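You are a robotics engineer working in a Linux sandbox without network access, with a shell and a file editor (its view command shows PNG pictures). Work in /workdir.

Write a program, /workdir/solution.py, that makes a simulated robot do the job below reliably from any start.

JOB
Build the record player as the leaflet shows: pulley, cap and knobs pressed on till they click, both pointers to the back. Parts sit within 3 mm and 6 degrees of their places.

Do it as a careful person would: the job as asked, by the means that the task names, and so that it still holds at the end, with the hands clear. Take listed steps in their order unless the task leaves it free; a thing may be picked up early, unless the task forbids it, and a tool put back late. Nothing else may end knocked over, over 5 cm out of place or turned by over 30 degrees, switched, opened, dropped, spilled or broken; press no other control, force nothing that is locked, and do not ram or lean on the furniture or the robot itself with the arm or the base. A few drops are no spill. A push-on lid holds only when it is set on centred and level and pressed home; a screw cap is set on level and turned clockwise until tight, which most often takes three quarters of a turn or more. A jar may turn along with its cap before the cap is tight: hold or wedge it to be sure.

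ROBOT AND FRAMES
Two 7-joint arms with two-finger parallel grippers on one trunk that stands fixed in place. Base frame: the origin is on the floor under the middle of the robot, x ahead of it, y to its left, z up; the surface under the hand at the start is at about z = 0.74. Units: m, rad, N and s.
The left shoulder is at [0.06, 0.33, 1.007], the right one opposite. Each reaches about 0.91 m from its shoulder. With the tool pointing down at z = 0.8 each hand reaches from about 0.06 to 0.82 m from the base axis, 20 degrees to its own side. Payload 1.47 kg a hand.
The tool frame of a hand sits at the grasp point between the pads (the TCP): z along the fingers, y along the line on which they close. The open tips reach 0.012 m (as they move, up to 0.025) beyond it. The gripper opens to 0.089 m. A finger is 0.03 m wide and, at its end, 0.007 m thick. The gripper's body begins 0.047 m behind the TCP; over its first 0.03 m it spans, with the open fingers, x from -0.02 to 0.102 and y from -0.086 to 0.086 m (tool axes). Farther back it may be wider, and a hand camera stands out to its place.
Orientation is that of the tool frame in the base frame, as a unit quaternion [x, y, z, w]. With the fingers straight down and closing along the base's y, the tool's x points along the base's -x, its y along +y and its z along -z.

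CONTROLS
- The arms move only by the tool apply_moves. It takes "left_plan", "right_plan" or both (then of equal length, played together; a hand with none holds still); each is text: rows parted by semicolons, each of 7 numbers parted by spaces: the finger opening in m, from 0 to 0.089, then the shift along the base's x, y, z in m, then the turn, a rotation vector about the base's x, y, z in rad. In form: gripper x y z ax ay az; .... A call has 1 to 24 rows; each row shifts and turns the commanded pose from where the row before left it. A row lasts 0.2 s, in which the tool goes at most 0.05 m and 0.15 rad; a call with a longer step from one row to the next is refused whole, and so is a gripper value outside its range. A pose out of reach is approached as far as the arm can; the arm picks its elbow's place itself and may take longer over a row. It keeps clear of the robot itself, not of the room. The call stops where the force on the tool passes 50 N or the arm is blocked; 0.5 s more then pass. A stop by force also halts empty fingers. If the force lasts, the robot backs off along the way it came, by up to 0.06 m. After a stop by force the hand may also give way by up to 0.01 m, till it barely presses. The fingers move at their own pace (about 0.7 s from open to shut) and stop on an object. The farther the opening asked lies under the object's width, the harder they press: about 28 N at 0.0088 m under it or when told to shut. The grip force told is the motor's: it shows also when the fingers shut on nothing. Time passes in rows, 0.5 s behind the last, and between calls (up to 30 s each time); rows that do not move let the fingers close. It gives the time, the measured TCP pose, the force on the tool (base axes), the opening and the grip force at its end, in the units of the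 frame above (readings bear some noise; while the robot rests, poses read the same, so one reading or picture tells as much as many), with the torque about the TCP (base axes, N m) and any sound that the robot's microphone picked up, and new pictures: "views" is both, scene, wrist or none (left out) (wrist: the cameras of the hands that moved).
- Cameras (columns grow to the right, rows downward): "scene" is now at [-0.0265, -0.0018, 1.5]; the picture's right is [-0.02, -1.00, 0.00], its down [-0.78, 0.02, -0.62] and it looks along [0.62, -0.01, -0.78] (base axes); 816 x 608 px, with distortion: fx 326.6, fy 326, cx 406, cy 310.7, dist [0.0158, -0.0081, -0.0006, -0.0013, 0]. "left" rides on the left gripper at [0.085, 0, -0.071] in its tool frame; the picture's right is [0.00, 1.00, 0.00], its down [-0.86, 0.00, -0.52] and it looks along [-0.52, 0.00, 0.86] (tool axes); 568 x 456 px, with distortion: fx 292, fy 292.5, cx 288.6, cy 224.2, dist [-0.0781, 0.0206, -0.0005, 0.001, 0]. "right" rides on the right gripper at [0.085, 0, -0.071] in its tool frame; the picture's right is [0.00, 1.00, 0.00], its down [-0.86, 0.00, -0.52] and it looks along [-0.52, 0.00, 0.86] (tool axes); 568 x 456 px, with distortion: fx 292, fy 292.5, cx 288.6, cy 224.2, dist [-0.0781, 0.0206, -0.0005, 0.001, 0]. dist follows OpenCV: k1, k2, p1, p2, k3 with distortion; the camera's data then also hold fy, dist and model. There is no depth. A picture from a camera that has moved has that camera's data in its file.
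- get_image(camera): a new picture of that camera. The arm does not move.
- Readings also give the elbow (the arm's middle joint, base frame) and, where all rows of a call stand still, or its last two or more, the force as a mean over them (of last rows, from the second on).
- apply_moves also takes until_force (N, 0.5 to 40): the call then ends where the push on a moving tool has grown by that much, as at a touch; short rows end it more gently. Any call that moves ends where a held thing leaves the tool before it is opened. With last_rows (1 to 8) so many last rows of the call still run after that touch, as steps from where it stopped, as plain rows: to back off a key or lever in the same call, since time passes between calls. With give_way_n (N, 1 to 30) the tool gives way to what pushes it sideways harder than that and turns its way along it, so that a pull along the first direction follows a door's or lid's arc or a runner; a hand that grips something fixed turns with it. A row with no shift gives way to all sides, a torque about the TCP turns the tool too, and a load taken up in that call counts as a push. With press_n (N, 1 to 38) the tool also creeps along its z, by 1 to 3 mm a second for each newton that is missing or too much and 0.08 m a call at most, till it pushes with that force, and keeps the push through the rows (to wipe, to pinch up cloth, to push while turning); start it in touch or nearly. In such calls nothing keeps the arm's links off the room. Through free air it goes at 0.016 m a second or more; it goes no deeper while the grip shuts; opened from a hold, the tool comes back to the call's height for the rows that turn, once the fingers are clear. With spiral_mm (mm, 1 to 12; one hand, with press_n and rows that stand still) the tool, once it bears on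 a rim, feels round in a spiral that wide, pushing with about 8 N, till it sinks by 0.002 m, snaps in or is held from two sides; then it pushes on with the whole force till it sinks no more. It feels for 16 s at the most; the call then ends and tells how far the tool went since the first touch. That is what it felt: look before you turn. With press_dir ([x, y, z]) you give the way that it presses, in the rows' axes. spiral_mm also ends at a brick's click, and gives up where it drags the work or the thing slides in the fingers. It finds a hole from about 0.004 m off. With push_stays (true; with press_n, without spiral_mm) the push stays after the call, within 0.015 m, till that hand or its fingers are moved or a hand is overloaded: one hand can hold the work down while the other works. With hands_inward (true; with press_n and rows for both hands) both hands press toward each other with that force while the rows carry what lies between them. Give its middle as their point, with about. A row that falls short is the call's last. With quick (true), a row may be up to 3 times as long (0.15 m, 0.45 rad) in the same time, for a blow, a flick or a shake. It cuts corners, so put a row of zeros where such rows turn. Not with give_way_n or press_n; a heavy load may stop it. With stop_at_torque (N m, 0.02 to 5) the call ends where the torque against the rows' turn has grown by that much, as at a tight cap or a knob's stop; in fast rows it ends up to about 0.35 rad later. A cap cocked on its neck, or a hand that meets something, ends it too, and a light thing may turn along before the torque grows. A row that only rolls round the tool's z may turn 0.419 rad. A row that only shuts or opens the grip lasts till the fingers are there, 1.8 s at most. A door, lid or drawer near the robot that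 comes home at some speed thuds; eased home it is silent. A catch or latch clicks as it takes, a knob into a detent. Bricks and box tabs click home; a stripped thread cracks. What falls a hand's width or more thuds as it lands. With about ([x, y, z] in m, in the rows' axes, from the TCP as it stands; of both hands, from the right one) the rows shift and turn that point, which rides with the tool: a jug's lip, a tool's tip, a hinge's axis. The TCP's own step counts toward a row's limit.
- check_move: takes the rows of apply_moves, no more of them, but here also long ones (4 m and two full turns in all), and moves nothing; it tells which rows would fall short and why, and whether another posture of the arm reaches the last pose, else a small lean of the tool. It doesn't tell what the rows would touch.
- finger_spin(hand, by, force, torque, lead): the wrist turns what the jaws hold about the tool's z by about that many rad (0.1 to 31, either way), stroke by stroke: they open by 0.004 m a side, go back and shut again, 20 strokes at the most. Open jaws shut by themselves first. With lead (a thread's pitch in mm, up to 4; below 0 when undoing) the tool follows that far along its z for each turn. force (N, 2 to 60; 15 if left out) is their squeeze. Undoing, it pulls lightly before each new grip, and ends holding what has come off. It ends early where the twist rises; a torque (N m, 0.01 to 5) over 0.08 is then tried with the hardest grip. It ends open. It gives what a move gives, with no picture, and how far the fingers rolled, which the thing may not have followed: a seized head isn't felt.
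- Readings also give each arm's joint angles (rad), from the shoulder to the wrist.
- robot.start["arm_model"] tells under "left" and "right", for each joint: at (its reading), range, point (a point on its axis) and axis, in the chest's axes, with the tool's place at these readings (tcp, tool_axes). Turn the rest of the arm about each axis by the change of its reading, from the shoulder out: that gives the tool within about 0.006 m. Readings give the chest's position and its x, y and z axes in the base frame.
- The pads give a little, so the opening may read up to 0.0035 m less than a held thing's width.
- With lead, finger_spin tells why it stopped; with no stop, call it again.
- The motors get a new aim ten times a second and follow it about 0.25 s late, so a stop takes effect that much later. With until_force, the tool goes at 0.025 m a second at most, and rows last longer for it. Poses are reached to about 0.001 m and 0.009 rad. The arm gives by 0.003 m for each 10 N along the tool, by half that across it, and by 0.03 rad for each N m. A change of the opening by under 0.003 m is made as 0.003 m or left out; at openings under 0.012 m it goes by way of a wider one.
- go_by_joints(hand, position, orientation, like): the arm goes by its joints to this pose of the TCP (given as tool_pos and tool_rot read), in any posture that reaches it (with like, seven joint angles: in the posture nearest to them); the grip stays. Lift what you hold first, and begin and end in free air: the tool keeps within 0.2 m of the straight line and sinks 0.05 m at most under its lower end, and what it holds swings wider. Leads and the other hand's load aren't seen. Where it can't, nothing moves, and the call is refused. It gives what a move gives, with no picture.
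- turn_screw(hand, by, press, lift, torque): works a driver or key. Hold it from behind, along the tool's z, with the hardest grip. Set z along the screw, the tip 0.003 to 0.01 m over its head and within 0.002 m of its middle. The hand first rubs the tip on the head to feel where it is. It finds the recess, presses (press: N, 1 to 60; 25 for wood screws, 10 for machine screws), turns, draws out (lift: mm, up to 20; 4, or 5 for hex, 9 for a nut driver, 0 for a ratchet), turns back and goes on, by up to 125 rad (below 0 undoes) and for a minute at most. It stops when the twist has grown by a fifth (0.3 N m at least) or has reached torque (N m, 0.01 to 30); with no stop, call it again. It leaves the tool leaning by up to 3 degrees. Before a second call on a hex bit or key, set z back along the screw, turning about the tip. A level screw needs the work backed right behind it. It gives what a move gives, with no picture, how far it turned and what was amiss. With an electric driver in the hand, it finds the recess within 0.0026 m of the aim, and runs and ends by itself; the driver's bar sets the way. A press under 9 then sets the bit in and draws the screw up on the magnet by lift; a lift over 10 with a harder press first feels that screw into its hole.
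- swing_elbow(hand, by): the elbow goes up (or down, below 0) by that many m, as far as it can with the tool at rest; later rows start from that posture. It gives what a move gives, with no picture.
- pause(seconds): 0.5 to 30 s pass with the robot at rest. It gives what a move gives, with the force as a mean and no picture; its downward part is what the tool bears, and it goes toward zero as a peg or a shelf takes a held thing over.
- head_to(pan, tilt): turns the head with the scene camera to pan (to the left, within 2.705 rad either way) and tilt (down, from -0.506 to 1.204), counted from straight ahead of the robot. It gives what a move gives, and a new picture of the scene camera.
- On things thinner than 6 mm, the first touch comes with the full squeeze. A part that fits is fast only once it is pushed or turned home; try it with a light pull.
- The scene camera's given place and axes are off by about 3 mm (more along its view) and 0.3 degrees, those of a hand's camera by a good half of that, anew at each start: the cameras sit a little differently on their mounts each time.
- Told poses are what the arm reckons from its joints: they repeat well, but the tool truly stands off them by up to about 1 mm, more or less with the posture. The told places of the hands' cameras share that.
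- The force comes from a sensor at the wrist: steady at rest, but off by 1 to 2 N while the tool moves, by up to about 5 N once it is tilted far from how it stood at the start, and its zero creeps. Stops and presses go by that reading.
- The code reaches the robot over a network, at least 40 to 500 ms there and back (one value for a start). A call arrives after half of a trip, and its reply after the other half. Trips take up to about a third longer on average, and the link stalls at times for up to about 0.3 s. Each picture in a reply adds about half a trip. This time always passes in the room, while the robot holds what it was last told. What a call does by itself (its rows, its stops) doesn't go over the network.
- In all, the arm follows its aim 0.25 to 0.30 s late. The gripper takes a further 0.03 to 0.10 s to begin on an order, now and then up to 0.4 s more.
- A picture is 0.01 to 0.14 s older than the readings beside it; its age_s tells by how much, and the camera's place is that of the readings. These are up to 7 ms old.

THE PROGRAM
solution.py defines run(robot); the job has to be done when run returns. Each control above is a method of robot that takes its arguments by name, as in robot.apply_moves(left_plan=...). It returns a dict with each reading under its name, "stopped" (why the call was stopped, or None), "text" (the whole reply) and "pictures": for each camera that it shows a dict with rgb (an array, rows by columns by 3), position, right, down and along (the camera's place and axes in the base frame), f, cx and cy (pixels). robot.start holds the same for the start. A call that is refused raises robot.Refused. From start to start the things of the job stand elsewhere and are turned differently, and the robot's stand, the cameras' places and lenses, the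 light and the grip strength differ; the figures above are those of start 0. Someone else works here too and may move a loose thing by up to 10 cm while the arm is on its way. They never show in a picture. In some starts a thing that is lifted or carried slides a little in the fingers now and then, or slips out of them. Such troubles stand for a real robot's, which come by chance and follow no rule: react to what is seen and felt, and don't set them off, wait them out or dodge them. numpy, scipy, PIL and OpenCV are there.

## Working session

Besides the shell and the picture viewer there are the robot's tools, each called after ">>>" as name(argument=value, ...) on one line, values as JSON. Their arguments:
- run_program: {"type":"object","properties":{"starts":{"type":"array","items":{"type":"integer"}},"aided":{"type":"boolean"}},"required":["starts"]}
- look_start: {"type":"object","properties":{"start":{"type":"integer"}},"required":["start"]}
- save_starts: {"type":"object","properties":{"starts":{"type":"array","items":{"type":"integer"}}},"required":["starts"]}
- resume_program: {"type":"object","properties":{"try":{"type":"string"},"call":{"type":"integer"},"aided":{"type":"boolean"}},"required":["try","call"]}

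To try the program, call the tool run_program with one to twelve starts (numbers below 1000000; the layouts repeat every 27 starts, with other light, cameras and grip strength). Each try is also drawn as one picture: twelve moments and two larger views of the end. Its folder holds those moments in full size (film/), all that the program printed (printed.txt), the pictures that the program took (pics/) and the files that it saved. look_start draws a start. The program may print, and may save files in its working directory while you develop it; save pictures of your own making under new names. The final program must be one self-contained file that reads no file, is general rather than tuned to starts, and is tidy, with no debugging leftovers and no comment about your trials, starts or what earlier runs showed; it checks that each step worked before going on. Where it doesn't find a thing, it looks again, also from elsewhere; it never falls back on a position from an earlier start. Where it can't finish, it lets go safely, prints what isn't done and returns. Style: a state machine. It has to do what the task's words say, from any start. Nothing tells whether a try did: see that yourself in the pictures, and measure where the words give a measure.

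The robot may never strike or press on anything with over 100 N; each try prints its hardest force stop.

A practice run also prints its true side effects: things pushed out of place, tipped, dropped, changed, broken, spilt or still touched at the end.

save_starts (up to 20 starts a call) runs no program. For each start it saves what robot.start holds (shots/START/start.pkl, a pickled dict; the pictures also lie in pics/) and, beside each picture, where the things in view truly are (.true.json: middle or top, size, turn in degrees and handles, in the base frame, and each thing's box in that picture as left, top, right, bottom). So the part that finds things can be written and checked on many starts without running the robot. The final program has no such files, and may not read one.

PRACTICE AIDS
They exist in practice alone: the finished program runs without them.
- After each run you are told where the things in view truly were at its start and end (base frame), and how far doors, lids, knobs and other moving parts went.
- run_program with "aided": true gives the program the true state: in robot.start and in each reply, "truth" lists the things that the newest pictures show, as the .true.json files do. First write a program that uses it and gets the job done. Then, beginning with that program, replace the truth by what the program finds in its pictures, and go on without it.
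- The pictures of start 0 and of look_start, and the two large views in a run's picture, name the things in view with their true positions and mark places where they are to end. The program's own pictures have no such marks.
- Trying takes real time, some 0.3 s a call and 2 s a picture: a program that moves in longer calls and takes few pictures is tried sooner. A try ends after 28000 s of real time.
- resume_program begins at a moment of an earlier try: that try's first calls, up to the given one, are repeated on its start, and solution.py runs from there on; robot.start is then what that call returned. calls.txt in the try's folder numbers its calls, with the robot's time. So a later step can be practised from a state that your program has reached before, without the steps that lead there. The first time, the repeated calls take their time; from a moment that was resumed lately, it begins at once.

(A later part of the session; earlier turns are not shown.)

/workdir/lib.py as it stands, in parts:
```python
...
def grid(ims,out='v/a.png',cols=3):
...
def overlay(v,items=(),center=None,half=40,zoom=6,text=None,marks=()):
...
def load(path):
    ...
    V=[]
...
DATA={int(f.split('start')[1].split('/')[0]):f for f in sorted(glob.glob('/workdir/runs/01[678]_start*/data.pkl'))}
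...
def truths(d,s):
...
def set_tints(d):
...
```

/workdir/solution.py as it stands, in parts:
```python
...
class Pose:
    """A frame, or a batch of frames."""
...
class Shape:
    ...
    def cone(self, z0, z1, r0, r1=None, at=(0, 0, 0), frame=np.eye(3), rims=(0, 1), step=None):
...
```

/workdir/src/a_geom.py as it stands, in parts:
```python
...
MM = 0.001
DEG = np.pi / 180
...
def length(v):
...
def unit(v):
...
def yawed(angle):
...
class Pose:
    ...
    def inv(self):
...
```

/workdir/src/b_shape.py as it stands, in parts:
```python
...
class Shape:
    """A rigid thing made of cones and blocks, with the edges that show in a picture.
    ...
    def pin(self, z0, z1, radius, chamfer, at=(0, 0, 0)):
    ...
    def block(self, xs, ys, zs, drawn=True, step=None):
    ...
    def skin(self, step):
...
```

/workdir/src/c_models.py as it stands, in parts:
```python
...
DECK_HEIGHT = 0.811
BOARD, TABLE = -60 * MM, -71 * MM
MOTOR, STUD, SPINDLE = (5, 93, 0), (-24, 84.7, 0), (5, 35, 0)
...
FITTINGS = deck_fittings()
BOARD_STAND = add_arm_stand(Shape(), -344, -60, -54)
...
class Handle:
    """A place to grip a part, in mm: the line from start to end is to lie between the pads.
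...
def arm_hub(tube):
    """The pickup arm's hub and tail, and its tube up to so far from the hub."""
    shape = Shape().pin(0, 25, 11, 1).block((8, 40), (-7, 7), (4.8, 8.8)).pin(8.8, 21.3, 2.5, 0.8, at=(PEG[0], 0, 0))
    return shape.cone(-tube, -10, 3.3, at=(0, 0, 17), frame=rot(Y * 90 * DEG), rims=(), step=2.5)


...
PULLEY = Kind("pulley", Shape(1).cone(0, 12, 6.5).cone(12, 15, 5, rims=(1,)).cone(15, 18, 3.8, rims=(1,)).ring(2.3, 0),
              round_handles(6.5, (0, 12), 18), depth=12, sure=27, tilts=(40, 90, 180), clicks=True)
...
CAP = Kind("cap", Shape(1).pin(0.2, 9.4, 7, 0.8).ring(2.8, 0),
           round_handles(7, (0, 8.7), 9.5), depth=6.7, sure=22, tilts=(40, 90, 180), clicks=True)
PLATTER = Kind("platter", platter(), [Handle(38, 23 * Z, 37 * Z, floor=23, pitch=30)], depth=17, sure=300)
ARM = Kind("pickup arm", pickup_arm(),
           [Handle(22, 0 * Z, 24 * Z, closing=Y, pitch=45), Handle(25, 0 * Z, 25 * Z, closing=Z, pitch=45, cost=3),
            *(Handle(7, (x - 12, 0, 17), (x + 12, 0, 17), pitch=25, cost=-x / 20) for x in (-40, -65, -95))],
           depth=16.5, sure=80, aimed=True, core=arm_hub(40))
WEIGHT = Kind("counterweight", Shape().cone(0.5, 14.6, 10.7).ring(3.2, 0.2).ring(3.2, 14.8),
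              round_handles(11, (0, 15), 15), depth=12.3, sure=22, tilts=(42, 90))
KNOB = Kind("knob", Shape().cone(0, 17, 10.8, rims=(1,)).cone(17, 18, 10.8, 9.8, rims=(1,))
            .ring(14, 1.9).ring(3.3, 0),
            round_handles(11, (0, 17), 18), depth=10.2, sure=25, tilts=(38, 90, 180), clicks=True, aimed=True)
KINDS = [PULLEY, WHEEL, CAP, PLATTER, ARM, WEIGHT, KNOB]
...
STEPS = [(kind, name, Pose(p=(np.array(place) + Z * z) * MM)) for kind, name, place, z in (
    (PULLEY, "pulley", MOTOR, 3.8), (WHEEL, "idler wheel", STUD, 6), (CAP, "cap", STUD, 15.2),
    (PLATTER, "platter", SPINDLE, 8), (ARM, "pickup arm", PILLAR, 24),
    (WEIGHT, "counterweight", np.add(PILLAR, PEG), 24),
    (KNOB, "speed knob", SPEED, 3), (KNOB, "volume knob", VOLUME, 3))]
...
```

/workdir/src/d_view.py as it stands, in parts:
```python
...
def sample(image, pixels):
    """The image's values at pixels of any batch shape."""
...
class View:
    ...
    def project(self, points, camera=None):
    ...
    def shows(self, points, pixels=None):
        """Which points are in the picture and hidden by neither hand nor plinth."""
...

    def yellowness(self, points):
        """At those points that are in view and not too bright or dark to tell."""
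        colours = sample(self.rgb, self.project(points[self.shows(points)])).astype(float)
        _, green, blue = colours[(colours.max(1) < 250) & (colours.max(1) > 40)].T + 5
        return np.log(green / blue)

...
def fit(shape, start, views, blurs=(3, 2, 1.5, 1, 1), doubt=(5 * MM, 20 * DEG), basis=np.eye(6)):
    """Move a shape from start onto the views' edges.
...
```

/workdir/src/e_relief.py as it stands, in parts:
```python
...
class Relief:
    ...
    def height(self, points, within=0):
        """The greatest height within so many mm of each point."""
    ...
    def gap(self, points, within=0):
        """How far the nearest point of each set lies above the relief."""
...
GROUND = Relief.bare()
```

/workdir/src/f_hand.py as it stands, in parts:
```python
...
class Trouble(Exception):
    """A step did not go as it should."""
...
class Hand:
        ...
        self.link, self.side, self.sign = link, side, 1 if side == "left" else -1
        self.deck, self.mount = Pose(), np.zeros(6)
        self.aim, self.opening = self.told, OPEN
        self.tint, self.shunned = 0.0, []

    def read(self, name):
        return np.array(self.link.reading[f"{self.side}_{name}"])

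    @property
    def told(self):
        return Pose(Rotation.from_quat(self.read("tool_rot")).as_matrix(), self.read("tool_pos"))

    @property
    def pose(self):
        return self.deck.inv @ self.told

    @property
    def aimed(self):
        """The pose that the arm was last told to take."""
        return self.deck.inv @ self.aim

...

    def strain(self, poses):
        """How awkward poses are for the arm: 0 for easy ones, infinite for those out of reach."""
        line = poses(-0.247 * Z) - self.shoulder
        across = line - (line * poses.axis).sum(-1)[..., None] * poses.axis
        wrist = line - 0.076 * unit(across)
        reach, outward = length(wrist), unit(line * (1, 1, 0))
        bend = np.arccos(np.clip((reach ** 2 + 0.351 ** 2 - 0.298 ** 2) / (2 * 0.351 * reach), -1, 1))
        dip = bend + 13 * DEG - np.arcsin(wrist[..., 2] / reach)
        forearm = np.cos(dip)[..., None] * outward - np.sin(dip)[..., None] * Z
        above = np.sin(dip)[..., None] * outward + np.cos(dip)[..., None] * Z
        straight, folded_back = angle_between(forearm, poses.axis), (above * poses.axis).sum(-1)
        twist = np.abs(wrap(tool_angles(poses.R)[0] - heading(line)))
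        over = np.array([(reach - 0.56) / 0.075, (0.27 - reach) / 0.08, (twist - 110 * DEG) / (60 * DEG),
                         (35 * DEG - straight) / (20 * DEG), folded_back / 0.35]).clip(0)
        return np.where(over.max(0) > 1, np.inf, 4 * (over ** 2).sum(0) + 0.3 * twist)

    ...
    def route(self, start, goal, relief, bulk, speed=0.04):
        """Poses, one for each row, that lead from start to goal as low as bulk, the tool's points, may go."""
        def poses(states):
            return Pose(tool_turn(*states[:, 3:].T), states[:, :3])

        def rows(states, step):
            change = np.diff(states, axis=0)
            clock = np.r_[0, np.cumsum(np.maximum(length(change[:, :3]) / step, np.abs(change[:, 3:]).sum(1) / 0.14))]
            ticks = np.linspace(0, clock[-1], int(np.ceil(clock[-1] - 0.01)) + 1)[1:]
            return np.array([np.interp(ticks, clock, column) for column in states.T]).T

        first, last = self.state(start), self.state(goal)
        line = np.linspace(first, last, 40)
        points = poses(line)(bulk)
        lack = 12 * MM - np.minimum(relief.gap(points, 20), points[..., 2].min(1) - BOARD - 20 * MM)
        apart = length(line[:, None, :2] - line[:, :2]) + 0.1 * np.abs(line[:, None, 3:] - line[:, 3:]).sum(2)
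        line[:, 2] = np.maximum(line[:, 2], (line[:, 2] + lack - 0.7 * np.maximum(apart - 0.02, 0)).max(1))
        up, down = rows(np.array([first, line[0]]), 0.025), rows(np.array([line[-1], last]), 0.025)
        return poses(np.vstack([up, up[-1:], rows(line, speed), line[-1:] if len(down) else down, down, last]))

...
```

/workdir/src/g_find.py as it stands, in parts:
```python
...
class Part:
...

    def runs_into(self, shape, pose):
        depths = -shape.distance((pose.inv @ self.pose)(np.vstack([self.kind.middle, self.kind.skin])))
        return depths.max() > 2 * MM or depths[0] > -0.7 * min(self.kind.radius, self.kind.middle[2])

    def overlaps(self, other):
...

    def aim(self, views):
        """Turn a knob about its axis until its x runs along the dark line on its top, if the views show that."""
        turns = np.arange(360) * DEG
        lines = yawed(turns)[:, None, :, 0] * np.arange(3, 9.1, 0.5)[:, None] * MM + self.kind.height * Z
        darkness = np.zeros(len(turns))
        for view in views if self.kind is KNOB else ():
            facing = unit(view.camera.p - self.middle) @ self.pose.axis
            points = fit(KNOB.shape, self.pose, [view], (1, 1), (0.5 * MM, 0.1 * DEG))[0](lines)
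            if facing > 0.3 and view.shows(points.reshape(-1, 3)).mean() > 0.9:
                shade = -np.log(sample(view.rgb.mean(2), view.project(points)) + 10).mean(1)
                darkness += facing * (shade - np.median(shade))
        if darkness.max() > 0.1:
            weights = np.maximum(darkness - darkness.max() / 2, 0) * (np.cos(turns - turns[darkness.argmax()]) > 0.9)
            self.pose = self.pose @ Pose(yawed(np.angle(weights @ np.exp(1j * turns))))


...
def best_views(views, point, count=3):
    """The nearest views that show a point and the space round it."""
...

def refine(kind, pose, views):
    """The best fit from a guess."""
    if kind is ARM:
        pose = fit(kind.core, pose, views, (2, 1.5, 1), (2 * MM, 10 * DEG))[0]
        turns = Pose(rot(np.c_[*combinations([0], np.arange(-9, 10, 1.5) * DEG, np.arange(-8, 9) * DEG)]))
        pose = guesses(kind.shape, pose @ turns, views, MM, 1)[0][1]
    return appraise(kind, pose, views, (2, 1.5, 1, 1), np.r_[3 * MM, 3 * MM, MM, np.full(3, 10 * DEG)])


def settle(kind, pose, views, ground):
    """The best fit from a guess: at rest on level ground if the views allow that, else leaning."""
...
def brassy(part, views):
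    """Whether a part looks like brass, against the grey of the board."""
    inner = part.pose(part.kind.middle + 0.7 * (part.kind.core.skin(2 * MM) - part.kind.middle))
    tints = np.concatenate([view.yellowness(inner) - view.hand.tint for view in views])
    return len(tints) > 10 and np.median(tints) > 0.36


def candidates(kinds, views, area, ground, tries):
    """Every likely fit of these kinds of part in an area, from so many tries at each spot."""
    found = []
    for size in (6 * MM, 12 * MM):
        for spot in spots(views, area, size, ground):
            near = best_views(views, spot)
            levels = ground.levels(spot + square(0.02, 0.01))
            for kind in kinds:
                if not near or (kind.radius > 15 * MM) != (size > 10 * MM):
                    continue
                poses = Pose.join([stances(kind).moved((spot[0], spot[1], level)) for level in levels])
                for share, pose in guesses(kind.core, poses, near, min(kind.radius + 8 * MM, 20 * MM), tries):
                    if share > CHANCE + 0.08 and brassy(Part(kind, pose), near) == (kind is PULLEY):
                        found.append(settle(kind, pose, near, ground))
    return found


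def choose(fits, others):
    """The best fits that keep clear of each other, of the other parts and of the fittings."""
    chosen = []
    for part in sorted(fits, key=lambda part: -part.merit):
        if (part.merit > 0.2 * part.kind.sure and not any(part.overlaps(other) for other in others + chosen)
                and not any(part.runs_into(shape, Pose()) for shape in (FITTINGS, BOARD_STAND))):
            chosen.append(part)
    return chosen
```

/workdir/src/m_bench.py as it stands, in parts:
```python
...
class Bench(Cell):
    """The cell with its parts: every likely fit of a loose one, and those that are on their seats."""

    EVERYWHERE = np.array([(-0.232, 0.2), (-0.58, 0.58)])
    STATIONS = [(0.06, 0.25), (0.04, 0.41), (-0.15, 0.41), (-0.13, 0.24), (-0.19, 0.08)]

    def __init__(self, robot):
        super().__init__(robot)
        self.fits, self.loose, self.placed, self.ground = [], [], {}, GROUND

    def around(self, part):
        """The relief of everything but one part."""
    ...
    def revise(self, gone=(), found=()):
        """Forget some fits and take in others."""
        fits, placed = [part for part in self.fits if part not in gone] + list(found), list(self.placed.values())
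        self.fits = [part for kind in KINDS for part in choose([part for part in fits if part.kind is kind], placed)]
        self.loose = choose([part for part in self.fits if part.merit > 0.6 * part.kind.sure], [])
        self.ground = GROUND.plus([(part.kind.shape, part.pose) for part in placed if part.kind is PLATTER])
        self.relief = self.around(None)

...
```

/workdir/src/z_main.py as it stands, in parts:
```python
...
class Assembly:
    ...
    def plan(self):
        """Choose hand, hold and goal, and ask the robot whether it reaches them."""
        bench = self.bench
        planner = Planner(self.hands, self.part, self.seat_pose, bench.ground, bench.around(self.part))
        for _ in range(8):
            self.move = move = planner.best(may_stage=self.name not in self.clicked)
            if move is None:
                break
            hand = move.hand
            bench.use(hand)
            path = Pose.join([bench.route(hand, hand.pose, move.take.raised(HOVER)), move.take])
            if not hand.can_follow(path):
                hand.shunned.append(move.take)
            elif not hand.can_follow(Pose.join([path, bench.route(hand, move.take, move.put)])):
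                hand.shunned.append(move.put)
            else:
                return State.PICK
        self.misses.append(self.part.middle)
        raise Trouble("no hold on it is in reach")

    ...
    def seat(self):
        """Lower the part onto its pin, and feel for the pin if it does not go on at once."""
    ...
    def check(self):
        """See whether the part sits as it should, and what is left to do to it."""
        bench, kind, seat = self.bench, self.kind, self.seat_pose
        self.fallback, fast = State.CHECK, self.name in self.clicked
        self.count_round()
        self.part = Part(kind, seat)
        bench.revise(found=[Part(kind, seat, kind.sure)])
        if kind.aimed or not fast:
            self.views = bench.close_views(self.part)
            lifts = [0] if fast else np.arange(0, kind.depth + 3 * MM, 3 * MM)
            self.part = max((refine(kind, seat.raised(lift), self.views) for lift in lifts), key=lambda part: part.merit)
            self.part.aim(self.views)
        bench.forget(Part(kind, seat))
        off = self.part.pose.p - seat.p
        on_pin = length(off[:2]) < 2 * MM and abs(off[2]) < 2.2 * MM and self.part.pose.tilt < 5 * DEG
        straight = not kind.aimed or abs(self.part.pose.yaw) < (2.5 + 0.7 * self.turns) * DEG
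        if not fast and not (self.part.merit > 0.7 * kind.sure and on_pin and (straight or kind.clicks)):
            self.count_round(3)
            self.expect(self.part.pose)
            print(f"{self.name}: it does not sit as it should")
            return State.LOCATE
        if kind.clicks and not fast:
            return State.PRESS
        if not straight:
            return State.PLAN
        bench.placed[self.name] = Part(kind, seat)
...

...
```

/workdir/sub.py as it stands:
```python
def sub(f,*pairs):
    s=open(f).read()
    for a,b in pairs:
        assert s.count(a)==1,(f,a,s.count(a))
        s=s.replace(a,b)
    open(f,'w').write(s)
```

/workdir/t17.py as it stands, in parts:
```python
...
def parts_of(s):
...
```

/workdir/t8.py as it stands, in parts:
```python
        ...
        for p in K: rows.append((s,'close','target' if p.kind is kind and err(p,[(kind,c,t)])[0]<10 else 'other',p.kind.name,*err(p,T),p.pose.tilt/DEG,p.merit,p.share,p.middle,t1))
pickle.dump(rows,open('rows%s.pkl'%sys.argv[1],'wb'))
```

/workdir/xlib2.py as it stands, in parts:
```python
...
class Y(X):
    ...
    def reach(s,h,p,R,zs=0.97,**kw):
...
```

```bash
cd /workdir; head -32 runs/019_start131/log.txt | cut -c1-230; echo; head -14 runs/019_start11/log.txt | cut -c1-230; cat ev_out.txt | cut -c1-170
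```

```text
#0 t0 CALIBRATE None -> SURVEY  cpu 2
#30 t58 SURVEY pulley -> LOCATE pla:923(13.9,332.9) pic:227(-185.8,-331.4) idl:119(124.2,-201.5) kno:90(-167.8,305.3) cap:49(-169.1,70.1) pul:45(74.8,-247.6) cou:30(69.9,-403.4) cou:30(-214.3,153.8) cap:14(-238.8,-224.2) cpu 32
#61 t88 LOCATE pulley -> PLAN at (82.6,-251.9,-53.5) tilt 90.0 yaw 152.8 merit 56 share 0.56 true-off (0.5,-0.2,-0.3) tilt 90 yaw 152.0 cpu 2
#68 t128 PLAN pulley -> PICK right stage w13 take (-27.3,0.0,-0.0) put (112.7,-66.0,-0.0) at (-89.4,63.4,2.6) lean 24 cost 18.5 grasp (9.0,-0.0,-3.8) cpu 0
#70 t128 PICK pulley -> CARRY width 12.9 hover share 0.59 shift (0.0,0.0,0.0) cpu 0
#76 t139 CARRY pulley -> STAGE width 12.9 true-off (-0.2,0.3,0.1) tilt 25 yaw 111.0 cpu 0
      #81 {'until_force': 2} | stopped in row 4 (right hand): the force on the tool changed by as much as was asked; the commanded pose now lies on the row's line, as far along as the tool got | None
#80 t148 STAGE pulley -> LOCATE end (0.1,0.9,0.1) cpu 0
#83 t151 LOCATE pulley -> PLAN at (-90.0,65.6,0.0) tilt 0.0 yaw -53.8 merit 68 share 0.63 true-off (-0.3,0.1,0.2) tilt 0 yaw 112.0 cpu 2
#89 t157 PLAN pulley -> PICK right SEAT w13 take (47.5,0.0,0.0) put (37.5,0.0,0.0) at (5.0,93.0,3.8) lean 0 cost 0.9 grasp (0.0,0.0,-6.4) cpu 1
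#91 t157 PICK pulley -> CARRY width 14.0 hover share 0.62 shift (0.1,-0.2,0.0) cpu 0
#97 t167 CARRY pulley -> SEAT width 14.0 true-off (0.6,0.0,0.2) tilt 1 yaw 101.0 cpu 0
      #101 {'until_force': 2.5} | stopped in row 4 (right hand): the force on the tool changed by as much as was asked; the commanded pose now lies on the row's line, as far along as the tool got | None
      #102 {'press_n': 10, 'press_dir': [0, 0, -1], 'spiral_mm': 4} | stopped in row 6 (right hand): it sank and bears again, or is held from two sides; the commanded pose is now the measured one | None
#100 t170 SEAT pulley -> CHECK end (0.7,0.5,0.3) cpu 0
#105 t178 CHECK pulley -> LOCATE at (5.5,92.8,6.4) tilt 0.9 yaw -0.0 merit 72 share 0.66 true-off (-0.7,0.2,-1.2) tilt 0 yaw 81.0 cpu 1
#111 t183 LOCATE pulley -> SURVEY at (5.5,92.8,6.4) tilt 0.9 yaw -0.0 merit 72 share 0.66 true-off (-0.7,0.2,-1.2) tilt 0 yaw 81.0 cpu 0
#111 t183 SURVEY pulley -> LOCATE pla:563(13.8,332.9) pic:197(-186.1,-331.9) idl:157(124.2,-203.5) kno:95(-167.9,304.8) cap:42(-169.0,69.8) cou:34(70.0,-404.4) kno:27(-214.0,153.5) cou:26(131.1,-383.0) cap:14(-238.8,-224.2) cpu 45
#154 t220 LOCATE pulley -> SURVEY at (5.5,92.8,6.4) tilt 0.9 yaw -0.0 merit 72 share 0.66 true-off (-0.1,0.1,-1.6) tilt 0 yaw 81.0 cpu 0
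#154 t220 SURVEY pulley -> LOCATE pla:900(13.9,332.9) pic:214(-185.7,-331.9) idl:171(123.7,-202.1) kno:93(-167.7,305.2) cap:47(-169.1,69.8) cou:34(69.8,-403.7) kno:34(-213.9,153.5) cou:21(120.6,380.2) cou:20(-185.2,380.7) cap:14(-
#197 t289 LOCATE pulley -> SURVEY at (5.5,92.8,6.4) tilt 0.9 yaw -0.0 merit 72 share 0.66 true-off (-0.7,0.2,-1.2) tilt 0 yaw 81.0 cpu 0
#197 t289 SURVEY pulley -> LOCATE pla:307(13.2,332.7) pic:249(-186.0,-332.1) idl:174(124.1,-201.4) kno:79(-167.4,304.9) cou:51(70.0,-403.6) cap:32(-168.4,70.1) kno:31(-213.5,153.5) kno:17(104.1,-126.1) cap:14(-238.8,-224.2) cap:13
#240 t358 LOCATE pulley -> LOCATE  cpu 4
#246 t394 LOCATE pulley -> SURVEY  cpu 0
#246 t394 SURVEY pulley TROUBLE tried often enough
#246 t394 RECOVER pulley -> END  cpu 0
END t404 calls 248

      #21 check: right hand would fall short: row 8, 9, 10, 11, 12, 13, 14, 15, 16, 17, 18, 19, 20, 21 (row 8: the arm is stretched; short by 0.004 m and 0.105 rad; an
      #28 check: right hand would fall short: row 7, 8, 9, 10, 12 (row 7: the arm is stretched; short by 0.004 m and 0.105 rad; another posture of the arm reaches the 
      #29 check: right hand would fall short: row 8 (row 8: the arm is stretched; short by 0.003 m and 0.105 rad; another posture of the arm reaches the last pose)
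      #30 check: right hand would fall short: row 7, 8, 9, 10, 11 (row 7: the arm is stretched; short by 0.004 m and 0.087 rad; another posture of the arm reaches the 
      #31 check: right hand would fall short: row 9 (row 9: the arm is stretched; short by 0.006 m and 0.105 rad; another posture of the arm reaches the last pose)
      #32 check: right hand would fall short: row 7, 8, 9, 10, 11, 12, 15 (row 7: the arm is stretched; short by 0.003 m and 0.087 rad; another posture of the arm reac
      #33 check: right hand would fall short: row 12, 13, 14, 15, 16, 17, 18, 19, 20, 21, 22, 23 (row 12: the arm is stretched; short by 0.004 m and 0.14 rad; another 
      #34 check: right hand would fall short: row 7, 8, 9, 10, 11 (row 7: the arm is stretched; short by 0.003 m and 0.07 rad; another posture of the arm reaches the l
      #35 check: right hand would fall short: row 12, 13, 14, 15, 16, 17, 18, 19 (row 12: the arm is stretched; short by 0.002 m and 0.07 rad; another posture of the a
#0 t0 CALIBRATE None -> SURVEY  cpu 2
#35 t54 SURVEY pulley -> LOCATE pla:859(53.7,309.6) idl:190(-47.7,-449.8) pic:182(19.3,-286.8) kno:83(-126.4,329.4) cou:74(-141.8,-227.9) kno:56(-214.0,300.0) cap:47(-190.6,70.1) pul:29(-221.9,-178.5) cpu 30
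#66 t90 LOCATE pulley -> PLAN at (-218.5,-170.7,-64.5) tilt 90.0 yaw 74.1 merit 46 share 0.48 true-off (-0.3,-0.1,-1.7) tilt 90 yaw -106.0 cpu 3
#72 t126 PLAN pulley -> PICK left stage w18 take (-15.9,0.0,0.0) put (84.1,0.0,0.0) at (-164.0,200.9,-53.6) lean 90 cost 24.9 grasp (6.0,0.0,-3.8) cpu 0
#74 t126 PICK pulley -> CARRY width 18.4 hover share 0.40 shift (0.0,-0.2,0.0) cpu 0
===== survey time [24.3, 24.65, 28.94, 41.9]
idler wheel 26 err [0.83, 2.17] merit [69.81, 111.95, 162.91, 204.32] share [0.51, 0.72, 0.81] | false 0  
platter 26 err [0.49, 1.53] merit [531.96, 615.25, 735.47, 910.98] share [0.69, 0.73, 0.77] | false 0  
pickup arm 26 err [4.82, 6.3] merit [111.76, 147.72, 192.41, 282.78] share [0.52, 0.56, 0.61] | false 0  
counterweight 24 err [0.75, 2.31] merit [28.95, 55.79, 69.16, 83.04] share [0.49, 0.7, 0.77] | false 49 [10.35, 31.0] [0.42, 0.64]
   131 survey first counterweight err 625.8 tilt 90/95 merit 31 share 0.54 at [-214.  153.  -60.]
   130 survey first counterweight err 795.9 tilt 90/93 merit 20 share 0.51 at [123. 381. -50.]
pulley 19 err [1.02, 3.66] merit [14.6, 21.85, 35.1, 53.55] share [0.3, 0.32, 0.39] | false 6 [15.34, 24.01] [0.28, 0.31]
   11 survey first pulley err 4.4 tilt 90/0 merit 21 share 0.28 at [-221. -176.  -62.]
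   108 survey first pulley err 4.4 tilt 90/0 merit 24 share 0.31 at [-185.  103.  -51.]
   110 survey first pulley err 5.1 tilt 90/0 merit 10 share 0.21 at [-223. -151.  -62.]
   112 survey first pulley err 4.9 tilt 90/0 merit 15 share 0.25 at [-119. -449.  -62.]
   125 survey first pulley err 4.0 tilt 90/91 merit 16 share 0.27 at [-191.    5.  -53.]
   109 survey first pulley err 3.7 tilt 90/38 merit 15 share 0.32 at [ 124. -437.  -61.]
   124 survey first pulley err 6.0 tilt 90/33 merit 9 share 0.31 at [-177.  -68.  -48.]
   134 survey first pulley err 3.3 tilt 90/0 merit 26 share 0.33 at [-101. -223.  -51.]
   none 113
cap 26 err [0.67, 2.41] merit [21.06, 39.62, 47.51, 56.18] share [0.47, 0.64, 0.68] | false 39 [7.4, 17.11] [0.4, 0.54]
knob 50 err [0.53, 1.27] merit [20.2, 47.59, 83.31, 98.41] share [0.4, 0.53, 0.68] | false 15 [10.5, 23.2] [0.42, 0.57]
   127 survey first knob err 349.9 tilt 0/94 merit 19 share 0.44 at [121. 380. -50.]
   none 131
===== close time [0.7, 1.51, 2.82, 16.25]
idler wheel 26 err [1.0, 2.55] merit [87.41, 135.06, 182.62, 209.0] share [0.56, 0.74, 0.85] | false 1 [13.24, 13.24] [0.38, 0.38]
platter 24 err [0.77, 2.78] merit [677.71, 725.95, 793.58, 874.0] share [0.67, 0.7, 0.75] | false 0  
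pickup arm 24 err [4.81, 6.72] merit [17.44, 143.76, 228.4, 293.12] share [0.33, 0.52, 0.62] | false 0  
   125 close target pickup arm err 6.7 tilt 2/174 merit 58 share 0.41 at [ -11. -432.  -60.]
   129 close target pickup arm err 2.8 tilt 84/89 merit 17 share 0.33 at [  38. -415.  -53.]
counterweight 26 err [0.85, 2.42] merit [18.77, 40.06, 53.04, 75.25] share [0.42, 0.56, 0.65] | false 14 [8.03, 32.14] [0.36, 0.61]
   133 close other counterweight err 228.7 tilt 0/38 merit 18 share 0.61 at [-78. -91.  13.]
   117 close other counterweight err 327.1 tilt 0/91 merit 32 share 0.53 at [ 134. -380.  -49.]
   120 close other counterweight err 92.6 tilt 0/89 merit 24 share 0.52 at [-237. -216.  -60.]
   132 close other counterweight err 336.3 tilt 90/40 merit 20 share 0.44 at [-195. -340.  -47.]
   132 close target counterweight err 0.9 tilt 90/90 merit 19 share 0.42 at [-220.   -6.  -60.]
pulley 24 err [0.99, 2.41] merit [27.72, 30.93, 51.8, 62.11] share [0.35, 0.38, 0.52] | false 2 [16.18, 26.67] [0.28, 0.37]
   11 close target pulley err 0.6 tilt 90/89 merit 28 share 0.35 at [-222. -179.  -65.]
   131 close missed pulley err 0.0 tilt 90/0 merit 0 share 0.00 at [  75. -248.  -54.]
   120 close target pulley err 5.2 tilt 90/90 merit 27 share 0.37 at [-132. -134.  -53.]
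cap 26 err [0.59, 2.34] merit [24.56, 36.6, 45.3, 54.18] share [0.5, 0.63, 0.66] | false 6 [6.39, 11.58] [0.37, 0.42]
knob 52 err [0.58, 2.78] merit [8.66, 32.24, 85.98, 106.36] share [0.34, 0.45, 0.69] | false 1 [13.33, 13.33] [0.39, 0.39]
   110 close target knob err 0.2 tilt 0/0 merit 23 share 0.40 at [-181.    8.  -51.]
   112 close target knob err 0.5 tilt 0/0 merit 9 share 0.34 at [-148.   43.  -51.]
   114 close target knob err 0.9 tilt 0/0 merit 15 share 0.36 at [-179.  300.  -51.]
   127 close target knob err 0.4 tilt 0/0 merit 22 share 0.40 at [-175.    3.  -51.]
   133 close target knob err 0.2 tilt 0/0 merit 23 share 0.40 at [-195.   -4.  -51.]
```

```bash
cd /workdir; cat > t19.py <<'E'
from lib import *
cv2.setNumThreads(1)
ALL=[PULLEY,CAP,WEIGHT,KNOB]; R=[]
def mottle(part,views):
    inner=part.pose(part.kind.middle+0.8*(part.kind.core.skin(2*MM)-part.kind.middle))
    ring=part.middle+yawed(np.arange(24)*15*DEG)[:,:,0]*(part.kind.radius+9*MM); ring[:,2]=GROUND.height(ring)
    out=[]
    for v in views:
        a,b=(np.log(sample(v.rgb,v.project(P[v.shows(P)])).mean(1)+10) for P in(inner,ring))
        if len(a)>10 and len(b)>4: out.append((np.abs(a-np.median(b)).mean(),np.percentile(np.abs(a-np.median(b)),70),np.abs(a-np.median(a)).mean()))
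    return np.mean(out,0) if out else np.zeros(3)
for s in (130,131,132,117,120,127,133,14,113,134,112)[int(sys.argv[1])::2]:
    d=load(DATA[s]); set_tints(d); T=truths(d,s); V=[v for v in d['V'] if v.tag=='survey']
    F=candidates(ALL,V,((-0.232,0.2),(-0.58,0.58)),GROUND,3)
    for k in ALL:
        for p in choose([p for p in F if p.kind is k],[]):
            e=min(length(p.middle-t[1]) for t in T if t[0] is k); near=min(length(p.middle-t[1])-(0.09 if t[0] in(ARM,PLATTER) else 0.02) for t in T)
            if e<0.007 or near>0: R.append((s,KINDS.index(k),e<0.007,p.merit,*mottle(p,best_views(V,p.middle))))
pickle.dump(R,open('rows%s.pkl'%sys.argv[1],'wb'))
E
export OMP_NUM_THREADS=1; python3 t19.py 0 & python3 t19.py 1; wait; python3 - <<'E'
from lib import *
R=np.array(pickle.load(open('rows0.pkl','rb'))+pickle.load(open('rows1.pkl','rb')))
for k in (0,2,5,6):
    for t in (1,0):
        A=R[(R[:,1]==k)&(R[:,2]==t)]
        if len(A): print(KINDS[k].name,t,len(A),[np.percentile(A[:,j],(0,20,50,80,100)).round(2).tolist() for j in(4,5,6)])
d=load(DATA[129]); set_tints(d); V=[v for v in d['V'] if v.tag=='survey']; W=[v for v in d['V'] if v.tag=='close pickup arm'][:2]
p=max(candidates([ARM],V,((-0.02,0.08),(-0.45,-0.36)),GROUND,4),key=lambda p:p.merit); ims=[]
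for i in range(3):
    print(p.merit,p.share,p.pose.tilt/DEG,p.pose.p*1e3,GROUND.gap(p.pose(ARM.skin))); p=settle(ARM,p.pose,W,GROUND)
grid([overlay(v,[(ARM.shape,p.pose)],center=p.pose(ARM.centre),half=150,zoom=2.3) for v in W],cols=2)
E
```

```text
pulley 1 10 [[0.36, 0.41, 0.44, 0.49, 0.63], [0.48, 0.52, 0.59, 0.62, 0.75], [0.16, 0.29, 0.32, 0.4, 0.43]]
cap 1 11 [[0.38, 0.51, 0.56, 0.62, 0.65], [0.47, 0.55, 0.63, 0.7, 0.73], [0.03, 0.07, 0.1, 0.1, 0.11]]
cap 0 26 [[0.05, 0.17, 0.36, 0.58, 0.98], [0.06, 0.16, 0.41, 0.65, 1.24], [0.02, 0.07, 0.12, 0.28, 0.34]]
counterweight 1 11 [[0.29, 0.41, 0.59, 0.67, 0.8], [0.4, 0.53, 0.68, 0.81, 0.87], [0.12, 0.21, 0.24, 0.34, 0.42]]
counterweight 0 27 [[0.02, 0.07, 0.11, 0.31, 0.77], [0.02, 0.09, 0.13, 0.35, 0.8], [0.02, 0.05, 0.08, 0.11, 0.22]]
knob 1 22 [[0.3, 0.41, 0.49, 0.63, 0.7], [0.32, 0.49, 0.59, 0.75, 0.82], [0.02, 0.1, 0.14, 0.2, 0.26]]
knob 0 14 [[0.03, 0.04, 0.09, 0.43, 0.66], [0.04, 0.06, 0.12, 0.67, 0.91], [0.02, 0.03, 0.07, 0.35, 0.4]]
111.02007375578562 0.5218896959309437 84.57165284968686 [  28.3279 -405.2054  -59.6881] -0.0019176520819854659
131.57966674092035 0.4852582425074556 84.81446063216215 [  28.8031 -405.493   -59.6829] -0.0003643253912910538
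130.47185696253564 0.4836984962513701 84.99879086175208 [  28.7963 -405.4809  -59.6603] -0.0002859132835383027
```

View /workdir/v/a.png

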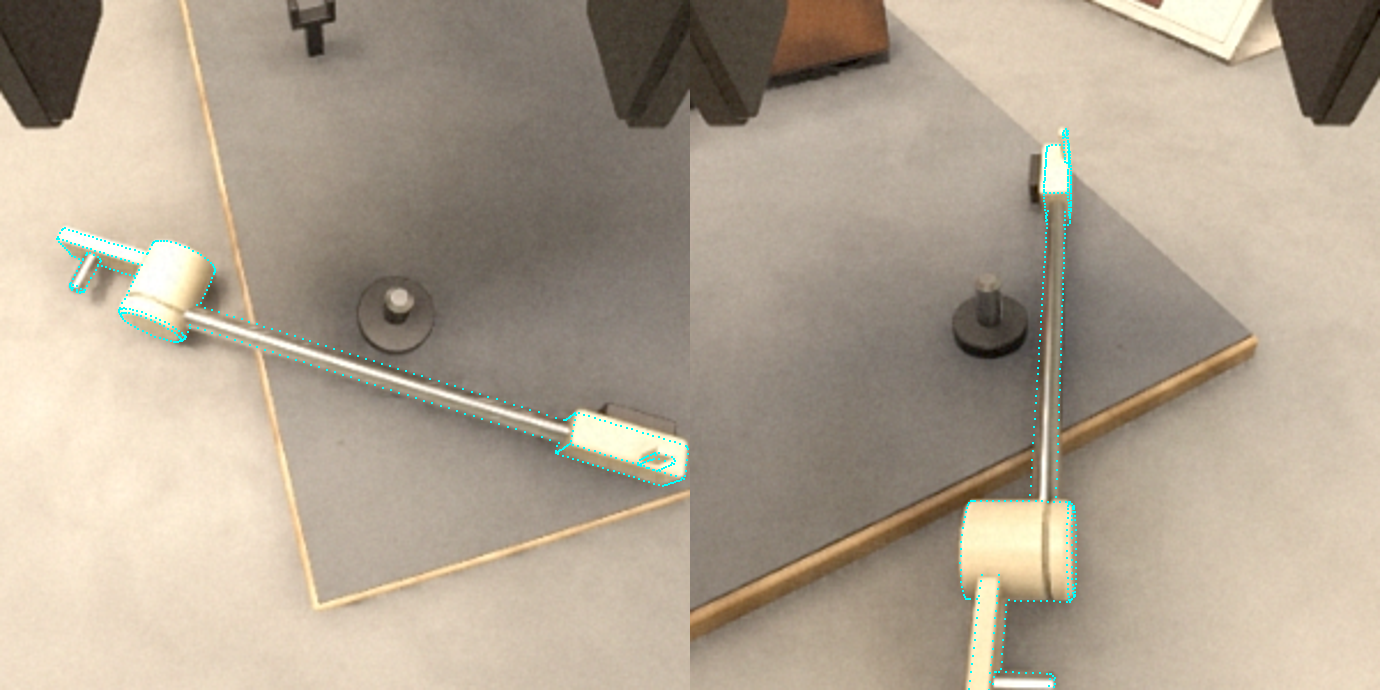

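```bash
cd /workdir; cat > t20.py <<'E'
from t17 import *
A=[];b=[]
for s in (129,132,131,11,110,116,117,126,128):
    P,_=parts_of(s); p=[q for q in P if q.kind is ARM]
    d=load(DATA[s]); W=[v for v in d['V'] if v.tag=='close pickup arm'][:2]
    if not p or len(W)<2: continue
    sh=Shape().pin(0,25,11,1).block((8,40),(-7,7),(4.8,8.8)).block((-159.6,-128),(-7.8,7.8),(12.7,21.7))
    po=fit(sh,p[0].pose,W)[0]; o=[]
    for v in W:
        e=po.inv(v.camera.p)-np.array([0,0,0.017]); e[0]=0; n=np.cross(X,unit(e)); t=np.arange(-6,6.01,0.25)*MM
        pts=np.c_[np.linspace(-0.12,-0.02,50),np.zeros(50),np.full(50,0.017)][None]+t[:,None,None]*n
        prof=np.median(sample(v.rgb.astype(np.float32).mean(2),v.project(po(pts))),1); o.append(prof)
        if s in(129,132,131): print(s,n.round(2),prof[::2].round().astype(int))
E
OMP_NUM_THREADS=1 python3 t20.py
```

```text
129 [ 0.   -0.26 -0.97] [102  98  94  93 102 114 127 127 122 131 180 233 235 189 132  99  88  88  91  99 102 101 100 100 101]
129 [ 0.   -0.1  -0.99] [ 79  78  76  69  69  91 105 111 104  96  96 105 128 117  92  72  72  76  75  75  76  76  75  76  78]
132 [ 0.   -0.4   0.92] [153 173 179 181 183 180 157 125 106  93  85 103 154 203 213 213 220 192 131 110 146 192 209 210 208]
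132 [ 0.   -0.91  0.41] [ 91  91  92  92  91  89  83  78  78  97 113 120 116 113 110 103  79  73  93 115 116 113 110 111 112]
131 [ 0.   -0.94  0.33] [ 83  83  83  84  83  83  85  88  78  59  52  78 136 189 179 172 189 139  84  63  66  76  78  79  79]
131 [ 0.   -0.92 -0.4 ] [116 117 118 114  96  67  68 121 190 203 181 194 188 126  79  69  72  72  77  89  93  92  88  80  71]
```

```bash
cd /workdir; python3 - <<'E'
from sub import sub
sub('src/c_models.py',("shape.cone(-tube, -10, 3.3, at=(0, 0, 17)","shape.cone(-tube, -10, 3.1, at=(0, 0, 18.2)"),
("Handle(7, (x - 12, 0, 17), (x + 12, 0, 17)","Handle(6.2, (x - 12, 0, 18.2), (x + 12, 0, 18.2)"),
("depth=10.2, sure=25","depth=10.2, sure=21"),("depth=12.3, sure=22","depth=12.3, sure=21"),
("BOARD, TABLE = -60 * MM, -71 * MM","BOARD, TABLE, TABLE_EDGE = -60 * MM, -71 * MM, -233 * MM"))
sub('src/m_bench.py',("np.array([(-0.232, 0.2)","np.array([(TABLE_EDGE, 0.2)"))
sub('src/g_find.py',
("""    def aim(self, views):""","""    def on_pin(self, seat, above):
        \"\"\"Whether the part is on the pin of a seat, and at most so far above that seat.\"\"\"
        off = self.pose.p - seat.p
        return length(off[:2]) < 2 * MM and -2.2 * MM < off[2] < above and self.pose.tilt < 6 * DEG

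    def aim(self, views):"""),
("""def refine(kind""",'''def contrast(part, views):
    """How much a part's face differs in brightness from the ground round it, in the view where it differs most."""
    ring = part.middle + yawed(np.arange(24) * 15 * DEG)[:, :, 0] * (part.kind.radius + 9 * MM)
    ring[:, 2], best = GROUND.height(ring), 0.0
    for view in views:
        face, ground = (np.log(view.colours(points).mean(1) + 10) for points in (part.inside, ring))
        if len(face) and len(ground):
            best = max(best, np.abs(face - np.median(ground)).mean())
    return best


def refine(kind'''),
("""    inner = part.pose(part.kind.middle + 0.7 * (part.kind.core.skin(2 * MM) - part.kind.middle))
    tints = np.concatenate([view.yellowness(inner) - view""","""    tints = np.concatenate([view.yellowness(part.inside) - view"""),
("""    def runs_into(self""","""    @property
    def inside(self):
        return self.pose(self.kind.middle + 0.75 * (self.kind.core.skin(2.5 * MM) - self.kind.middle))

    def runs_into(self"""),
("""                        found.append(settle(kind, pose, near, ground))
""","""                        found.append(settle(kind, pose, near, ground))
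                        found[-1].merit *= min(contrast(found[-1], near) / 0.25, 1) ** 2
"""),
("""def choose(fits, others):
    \"\"\"The best fits that keep clear of each other, of the other parts and of the fittings.\"\"\"
""","""def possible(part, placed):
    \"\"\"Whether a part is on one of its pins, or else over the table and clear of what is built.\"\"\"
    if any(part.on_pin(seat, kind.depth + 3 * MM) for kind, _, seat in STEPS if kind is part.kind):
        return not any(other.kind is part.kind and part.overlaps(other) for other in placed)
    return part.middle[0] > TABLE_EDGE and not (any(part.overlaps(other) for other in placed) or any(
        part.runs_into(shape, Pose()) for shape in (FITTINGS, BOARD_STAND)))


def choose(fits, placed=()):
    \"\"\"The best of the possible fits that keep clear of each other.\"\"\"
"""),
("""        if (part.merit > 0.2 * part.kind.sure and not any(part.overlaps(other) for other in others + chosen)
                and not any(part.runs_into(shape, Pose()) for shape in (FITTINGS, BOARD_STAND))):
""","""        if part.merit > 0.2 * part.kind.sure and not any(map(part.overlaps, chosen)) and possible(part, placed):
"""))
sub('src/d_view.py',("""    def yellowness(self, points):
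        \"\"\"At those points that are in view and not too bright or dark to tell.\"\"\"
        colours = sample(self.rgb, self.project(points[self.shows(points)])).astype(float)
""","""    def colours(self, points):
        return sample(self.rgb, self.project(points[self.shows(points)])).astype(float)

    def yellowness(self, points):
        \"\"\"At those points that are in view and not too bright or dark to tell.\"\"\"
        colours = self.colours(points)
"""))
sub('src/m_bench.py',("part.kind.sure], [])","part.kind.sure])"))
sub('src/f_hand.py',("""    def strain(self, poses):
        \"\"\"How awkward poses are for the arm: 0 for easy ones, infinite for those out of reach.\"\"\"
        line = poses(-0.247 * Z) - self.shoulder
        across = line - (line * poses.axis).sum(-1)[..., None] * poses.axis
        wrist = line - 0.076 * unit(across)
""","""    def wrist(self, poses):
        \"\"\"The ways from the shoulder to the last joint and to the middle of the wrist.\"\"\"
        line = poses(-0.247 * Z) - self.shoulder
        return line, line - 0.076 * unit(line - (line * poses.axis).sum(-1)[..., None] * poses.axis)

    def strain(self, poses):
        \"\"\"How awkward poses are for the arm: little for easy ones, infinite for those out of reach.\"\"\"
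        line, wrist = self.wrist(poses)
"""),
("""        line = np.linspace(first, last, 40)
""","""        line = np.linspace(first, last, 40)
        wrist = self.wrist(poses(line))[1]
        stretch = length(wrist) - max(0.59, *length(wrist[[0, -1]]))
        line[:, :2] -= np.maximum(stretch, 0)[:, None] * unit(wrist[:, :2])
"""))
sub('src/z_main.py',
("""        off = self.part.pose.p - seat.p
        on_pin = length(off[:2]) < 2 * MM and abs(off[2]) < 2.2 * MM and self.part.pose.tilt < 5 * DEG
""","""        on_pin = self.part.on_pin(seat, (4.5 if kind.clicks else 2.2) * MM)
"""),
("""            hand.shunned.append(move.take)
            raise Trouble(f"the fingers shut""","""            hand.shunned.append(move.take)
            self.misses.append(self.part.middle)
            raise Trouble(f"the fingers shut"""))
E
cat src/*.py dev_log.py > solution.py; python3 -c "import solution"; sed -n 12,40p runs/019_start11/log.txt | cut -c1-200 | grep -v SURVEY
```

```text
#66 t90 LOCATE pulley -> PLAN at (-218.5,-170.7,-64.5) tilt 90.0 yaw 74.1 merit 46 share 0.48 true-off (-0.3,-0.1,-1.7) tilt 90 yaw -106.0 cpu 3
#72 t126 PLAN pulley -> PICK left stage w18 take (-15.9,0.0,0.0) put (84.1,0.0,0.0) at (-164.0,200.9,-53.6) lean 90 cost 24.9 grasp (6.0,0.0,-3.8) cpu 0
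#74 t126 PICK pulley -> CARRY width 18.4 hover share 0.40 shift (0.0,-0.2,0.0) cpu 0
#80 t139 CARRY pulley -> STAGE width 18.4 true-off (-1.1,0.4,-0.5) tilt 90 yaw 21.0 cpu 0
      #84 {'until_force': 2} | stopped in row 4 (left hand): the force on the tool changed by as much as was asked; the commanded pose now lies on the row's line, as far along as the tool got | None
#83 t145 STAGE pulley -> LOCATE end (0.8,0.2,0.0) cpu 0
#86 t150 LOCATE pulley -> PLAN at (-163.2,200.3,-53.5) tilt 90.0 yaw -6.6 merit 64 share 0.61 true-off (-0.2,0.5,-1.7) tilt 90 yaw -6.0 cpu 3
#92 t157 PLAN pulley -> PICK left SEAT w13 take (-6.7,0.0,-0.0) put (-76.7,90.0,-0.0) at (5.0,93.0,3.8) lean 0 cost 11.1 grasp (-9.0,0.0,-3.8) cpu 0
#94 t157 PICK pulley -> CARRY width 12.8 hover share 0.70 shift (0.3,-0.3,-0.0) cpu 0
#100 t170 CARRY pulley -> SEAT width 12.8 true-off (0.3,-1.4,-1.4) tilt 1 yaw 103.0 cpu 0
      #105 {'until_force': 2.5} | stopped in row 4 (left hand): the force on the tool changed by as much as was asked; the commanded pose now lies on the row's line, as far along as the tool got | Non
      #106 {'press_n': 10, 'press_dir': [0, 0, -1], 'spiral_mm': 4} | stopped in row 6 (left hand): the arm was blocked (forearm on something outside); the commanded pose is now the measured one | Non
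#104 t178 SEAT pulley -> CHECK end (0.2,2.0,4.7) cpu 0
#109 t190 CHECK pulley -> LOCATE at (4.9,93.5,6.0) tilt 1.0 yaw 0.0 merit 84 share 0.70 true-off (-0.0,-0.0,-2.2) tilt 0 yaw 100.0 cpu 1
#244 t401 RECOVER pulley -> END  cpu 0
END t437 calls 246
```

>>> run_program(starts=[131,11,129,132], aided=true)

```text
start 131: the program ran to its end; ended at 352 s after 230 calls; force stops 0; side effects: none; picture: runs/020_start131/film.png
truly, at the start (base frame, m): idler wheel middle [0.601, -0.227, 0.755], turned -16.0 degrees; platter middle [0.491, 0.308, 0.77], turned -77.0 degrees; pickup arm middle [0.347, -0.377, 0.761], turned 66.0 degrees; counterweight middle [0.547, -0.429, 0.75], turned 3.0 degrees; motor pulley middle [0.552, -0.273, 0.757], turned 152.0 degrees; idler cap middle [0.308, 0.045, 0.756], turned -6.0 degrees; pointer knob middle [0.309, 0.28, 0.76], turned -19.0 degrees; pointer knob middle [0.263, 0.129, 0.751], turned 91.0 degrees; record player plinth middle [0.477, -0.025, 0.804], turned -90.0 degrees; grey job board middle [0.447, -0.025, 0.759], turned -90.0 degrees; record player leaflet middle [0.807, -0.039, 0.873], turned -96.0 degrees
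truly, at the end (base frame, m): idler wheel middle [0.453, 0.06, 0.821], turned -37.0 degrees; platter middle [0.491, 0.308, 0.77], turned -77.0 degrees; pickup arm middle [0.348, -0.377, 0.761], turned 66.0 degrees; counterweight middle [0.547, -0.429, 0.75], turned 3.0 degrees; motor pulley middle [0.482, 0.068, 0.824], turned 176.0 degrees; idler cap middle [0.453, 0.06, 0.832], turned 14.0 degrees; pointer knob middle [0.309, 0.28, 0.76], turned -19.0 degrees; pointer knob middle [0.263, 0.129, 0.751], turned 91.0 degrees
cap: no hand can press on it
cap: no hand can press on it
cap: no hand can press on it
cap: no hand can press on it
cap: no hand can press on it
cap: no hand can press on it
cap: no hand can press on it
cap: no hand can press on it
cap: tried often enough
Not done: cap, platter, pickup arm, counterweight, speed knob, volume knob

start 11: the program ran to its end; ended at 515 s after 393 calls; force stops 0; side effects: none; picture: runs/020_start11/film.png
truly, at the start (base frame, m): idler wheel middle [0.679, -0.325, 0.744], turned 5.0 degrees; platter middle [0.781, 0.434, 0.77], turned 143.0 degrees; pickup arm middle [0.751, -0.221, 0.757], turned 0.0 degrees; counterweight middle [0.585, -0.103, 0.758], turned -173.0 degrees; motor pulley middle [0.505, -0.054, 0.746], turned -106.0 degrees; idler cap middle [0.536, 0.195, 0.756], turned -143.0 degrees; pointer knob middle [0.513, 0.425, 0.749], turned -48.0 degrees; pointer knob middle [0.601, 0.454, 0.76], turned 140.0 degrees
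truly, at the end (base frame, m): idler wheel middle [0.679, -0.325, 0.744], turned 5.0 degrees; platter middle [0.781, 0.434, 0.77], turned 143.0 degrees; pickup arm middle [0.751, -0.221, 0.757], turned 0.0 degrees; counterweight middle [0.585, -0.103, 0.758], turned -173.0 degrees; motor pulley middle [0.732, 0.218, 0.825], turned -125.0 degrees; idler cap middle [0.536, 0.195, 0.756], turned -143.0 degrees; pointer knob middle [0.513, 0.425, 0.749], turned -48.0 degrees; pointer knob middle [0.601, 0.454, 0.76], turned 140.0 degrees
pulley: no hold on it is in reach
pulley: the left hand did not get through: the arm fell short
pulley: the left hand did not get through: the arm fell short
pulley: the left hand did not get through: the arm fell short
pulley: the left hand did not get through: the arm fell short
pulley: tried often enough
Not done: pulley, idler wheel, cap, platter, pickup arm, counterweight, speed knob, volume knob

start 129: the program ran to its end; ended at 741 s after 522 calls; force stops 0; side effects: none; picture: runs/020_start129/film.png
truly, at the start (base frame, m): idler wheel middle [0.475, -0.036, 0.755], turned -23.0 degrees; platter middle [0.716, 0.363, 0.77], turned 26.0 degrees; pickup arm middle [0.747, -0.337, 0.76], turned 173.0 degrees; counterweight middle [0.617, -0.145, 0.758], turned -31.0 degrees; motor pulley middle [0.461, 0.058, 0.746], turned 11.0 degrees; idler cap middle [0.502, -0.265, 0.756], turned 176.0 degrees; pointer knob middle [0.458, 0.253, 0.749], turned 165.0 degrees; pointer knob middle [0.603, 0.201, 0.76], turned -13.0 degrees; record player plinth middle [0.677, 0.025, 0.804], turned -90.0 degrees; grey job board middle [0.647, 0.025, 0.759], turned -90.0 degrees
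truly, at the end (base frame, m): platter middle [0.682, 0.06, 0.838], turned -4.0 degrees; pickup arm middle [0.683, -0.08, 0.847], turned -90.0 degrees; counterweight middle [0.772, -0.075, 0.852], turned -101.0 degrees; pointer knob middle [0.591, -0.027, 0.823], turned -89.0 degrees; pointer knob middle [0.591, 0.141, 0.823], turned -89.0 degrees
The record player is built.

start 132: the program ran to its end; ended at 1018 s after 620 calls; force stops 0; side effects: none; picture: runs/020_start132/film.png
truly, at the start (base frame, m): idler wheel middle [0.374, -0.022, 0.754], turned -109.0 degrees; platter middle [0.63, 0.476, 0.77], turned -56.0 degrees; pickup arm middle [0.465, -0.271, 0.754], turned -113.0 degrees; counterweight middle [0.357, 0.12, 0.75], turned -94.0 degrees; motor pulley middle [0.622, -0.253, 0.757], turned -22.0 degrees; idler cap middle [0.617, -0.178, 0.756], turned 10.0 degrees; pointer knob middle [0.422, 0.126, 0.76], turned 177.0 degrees; pointer knob middle [0.388, 0.458, 0.76], turned 153.0 degrees; record player plinth middle [0.577, 0.125, 0.804], turned -90.0 degrees; grey job board middle [0.547, 0.125, 0.759], turned -90.0 degrees
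truly, at the end (base frame, m): platter middle [0.582, 0.16, 0.838], turned -96.0 degrees; pickup arm middle [0.583, 0.02, 0.847], turned -90.0 degrees; counterweight middle [0.672, 0.025, 0.852], turned -119.0 degrees; pointer knob middle [0.491, 0.241, 0.823], turned -90.0 degrees; pointer knob middle [0.491, 0.073, 0.823], turned -90.0 degrees
counterweight: it does not sit as it should
counterweight: tried often enough
Not done: counterweight
```

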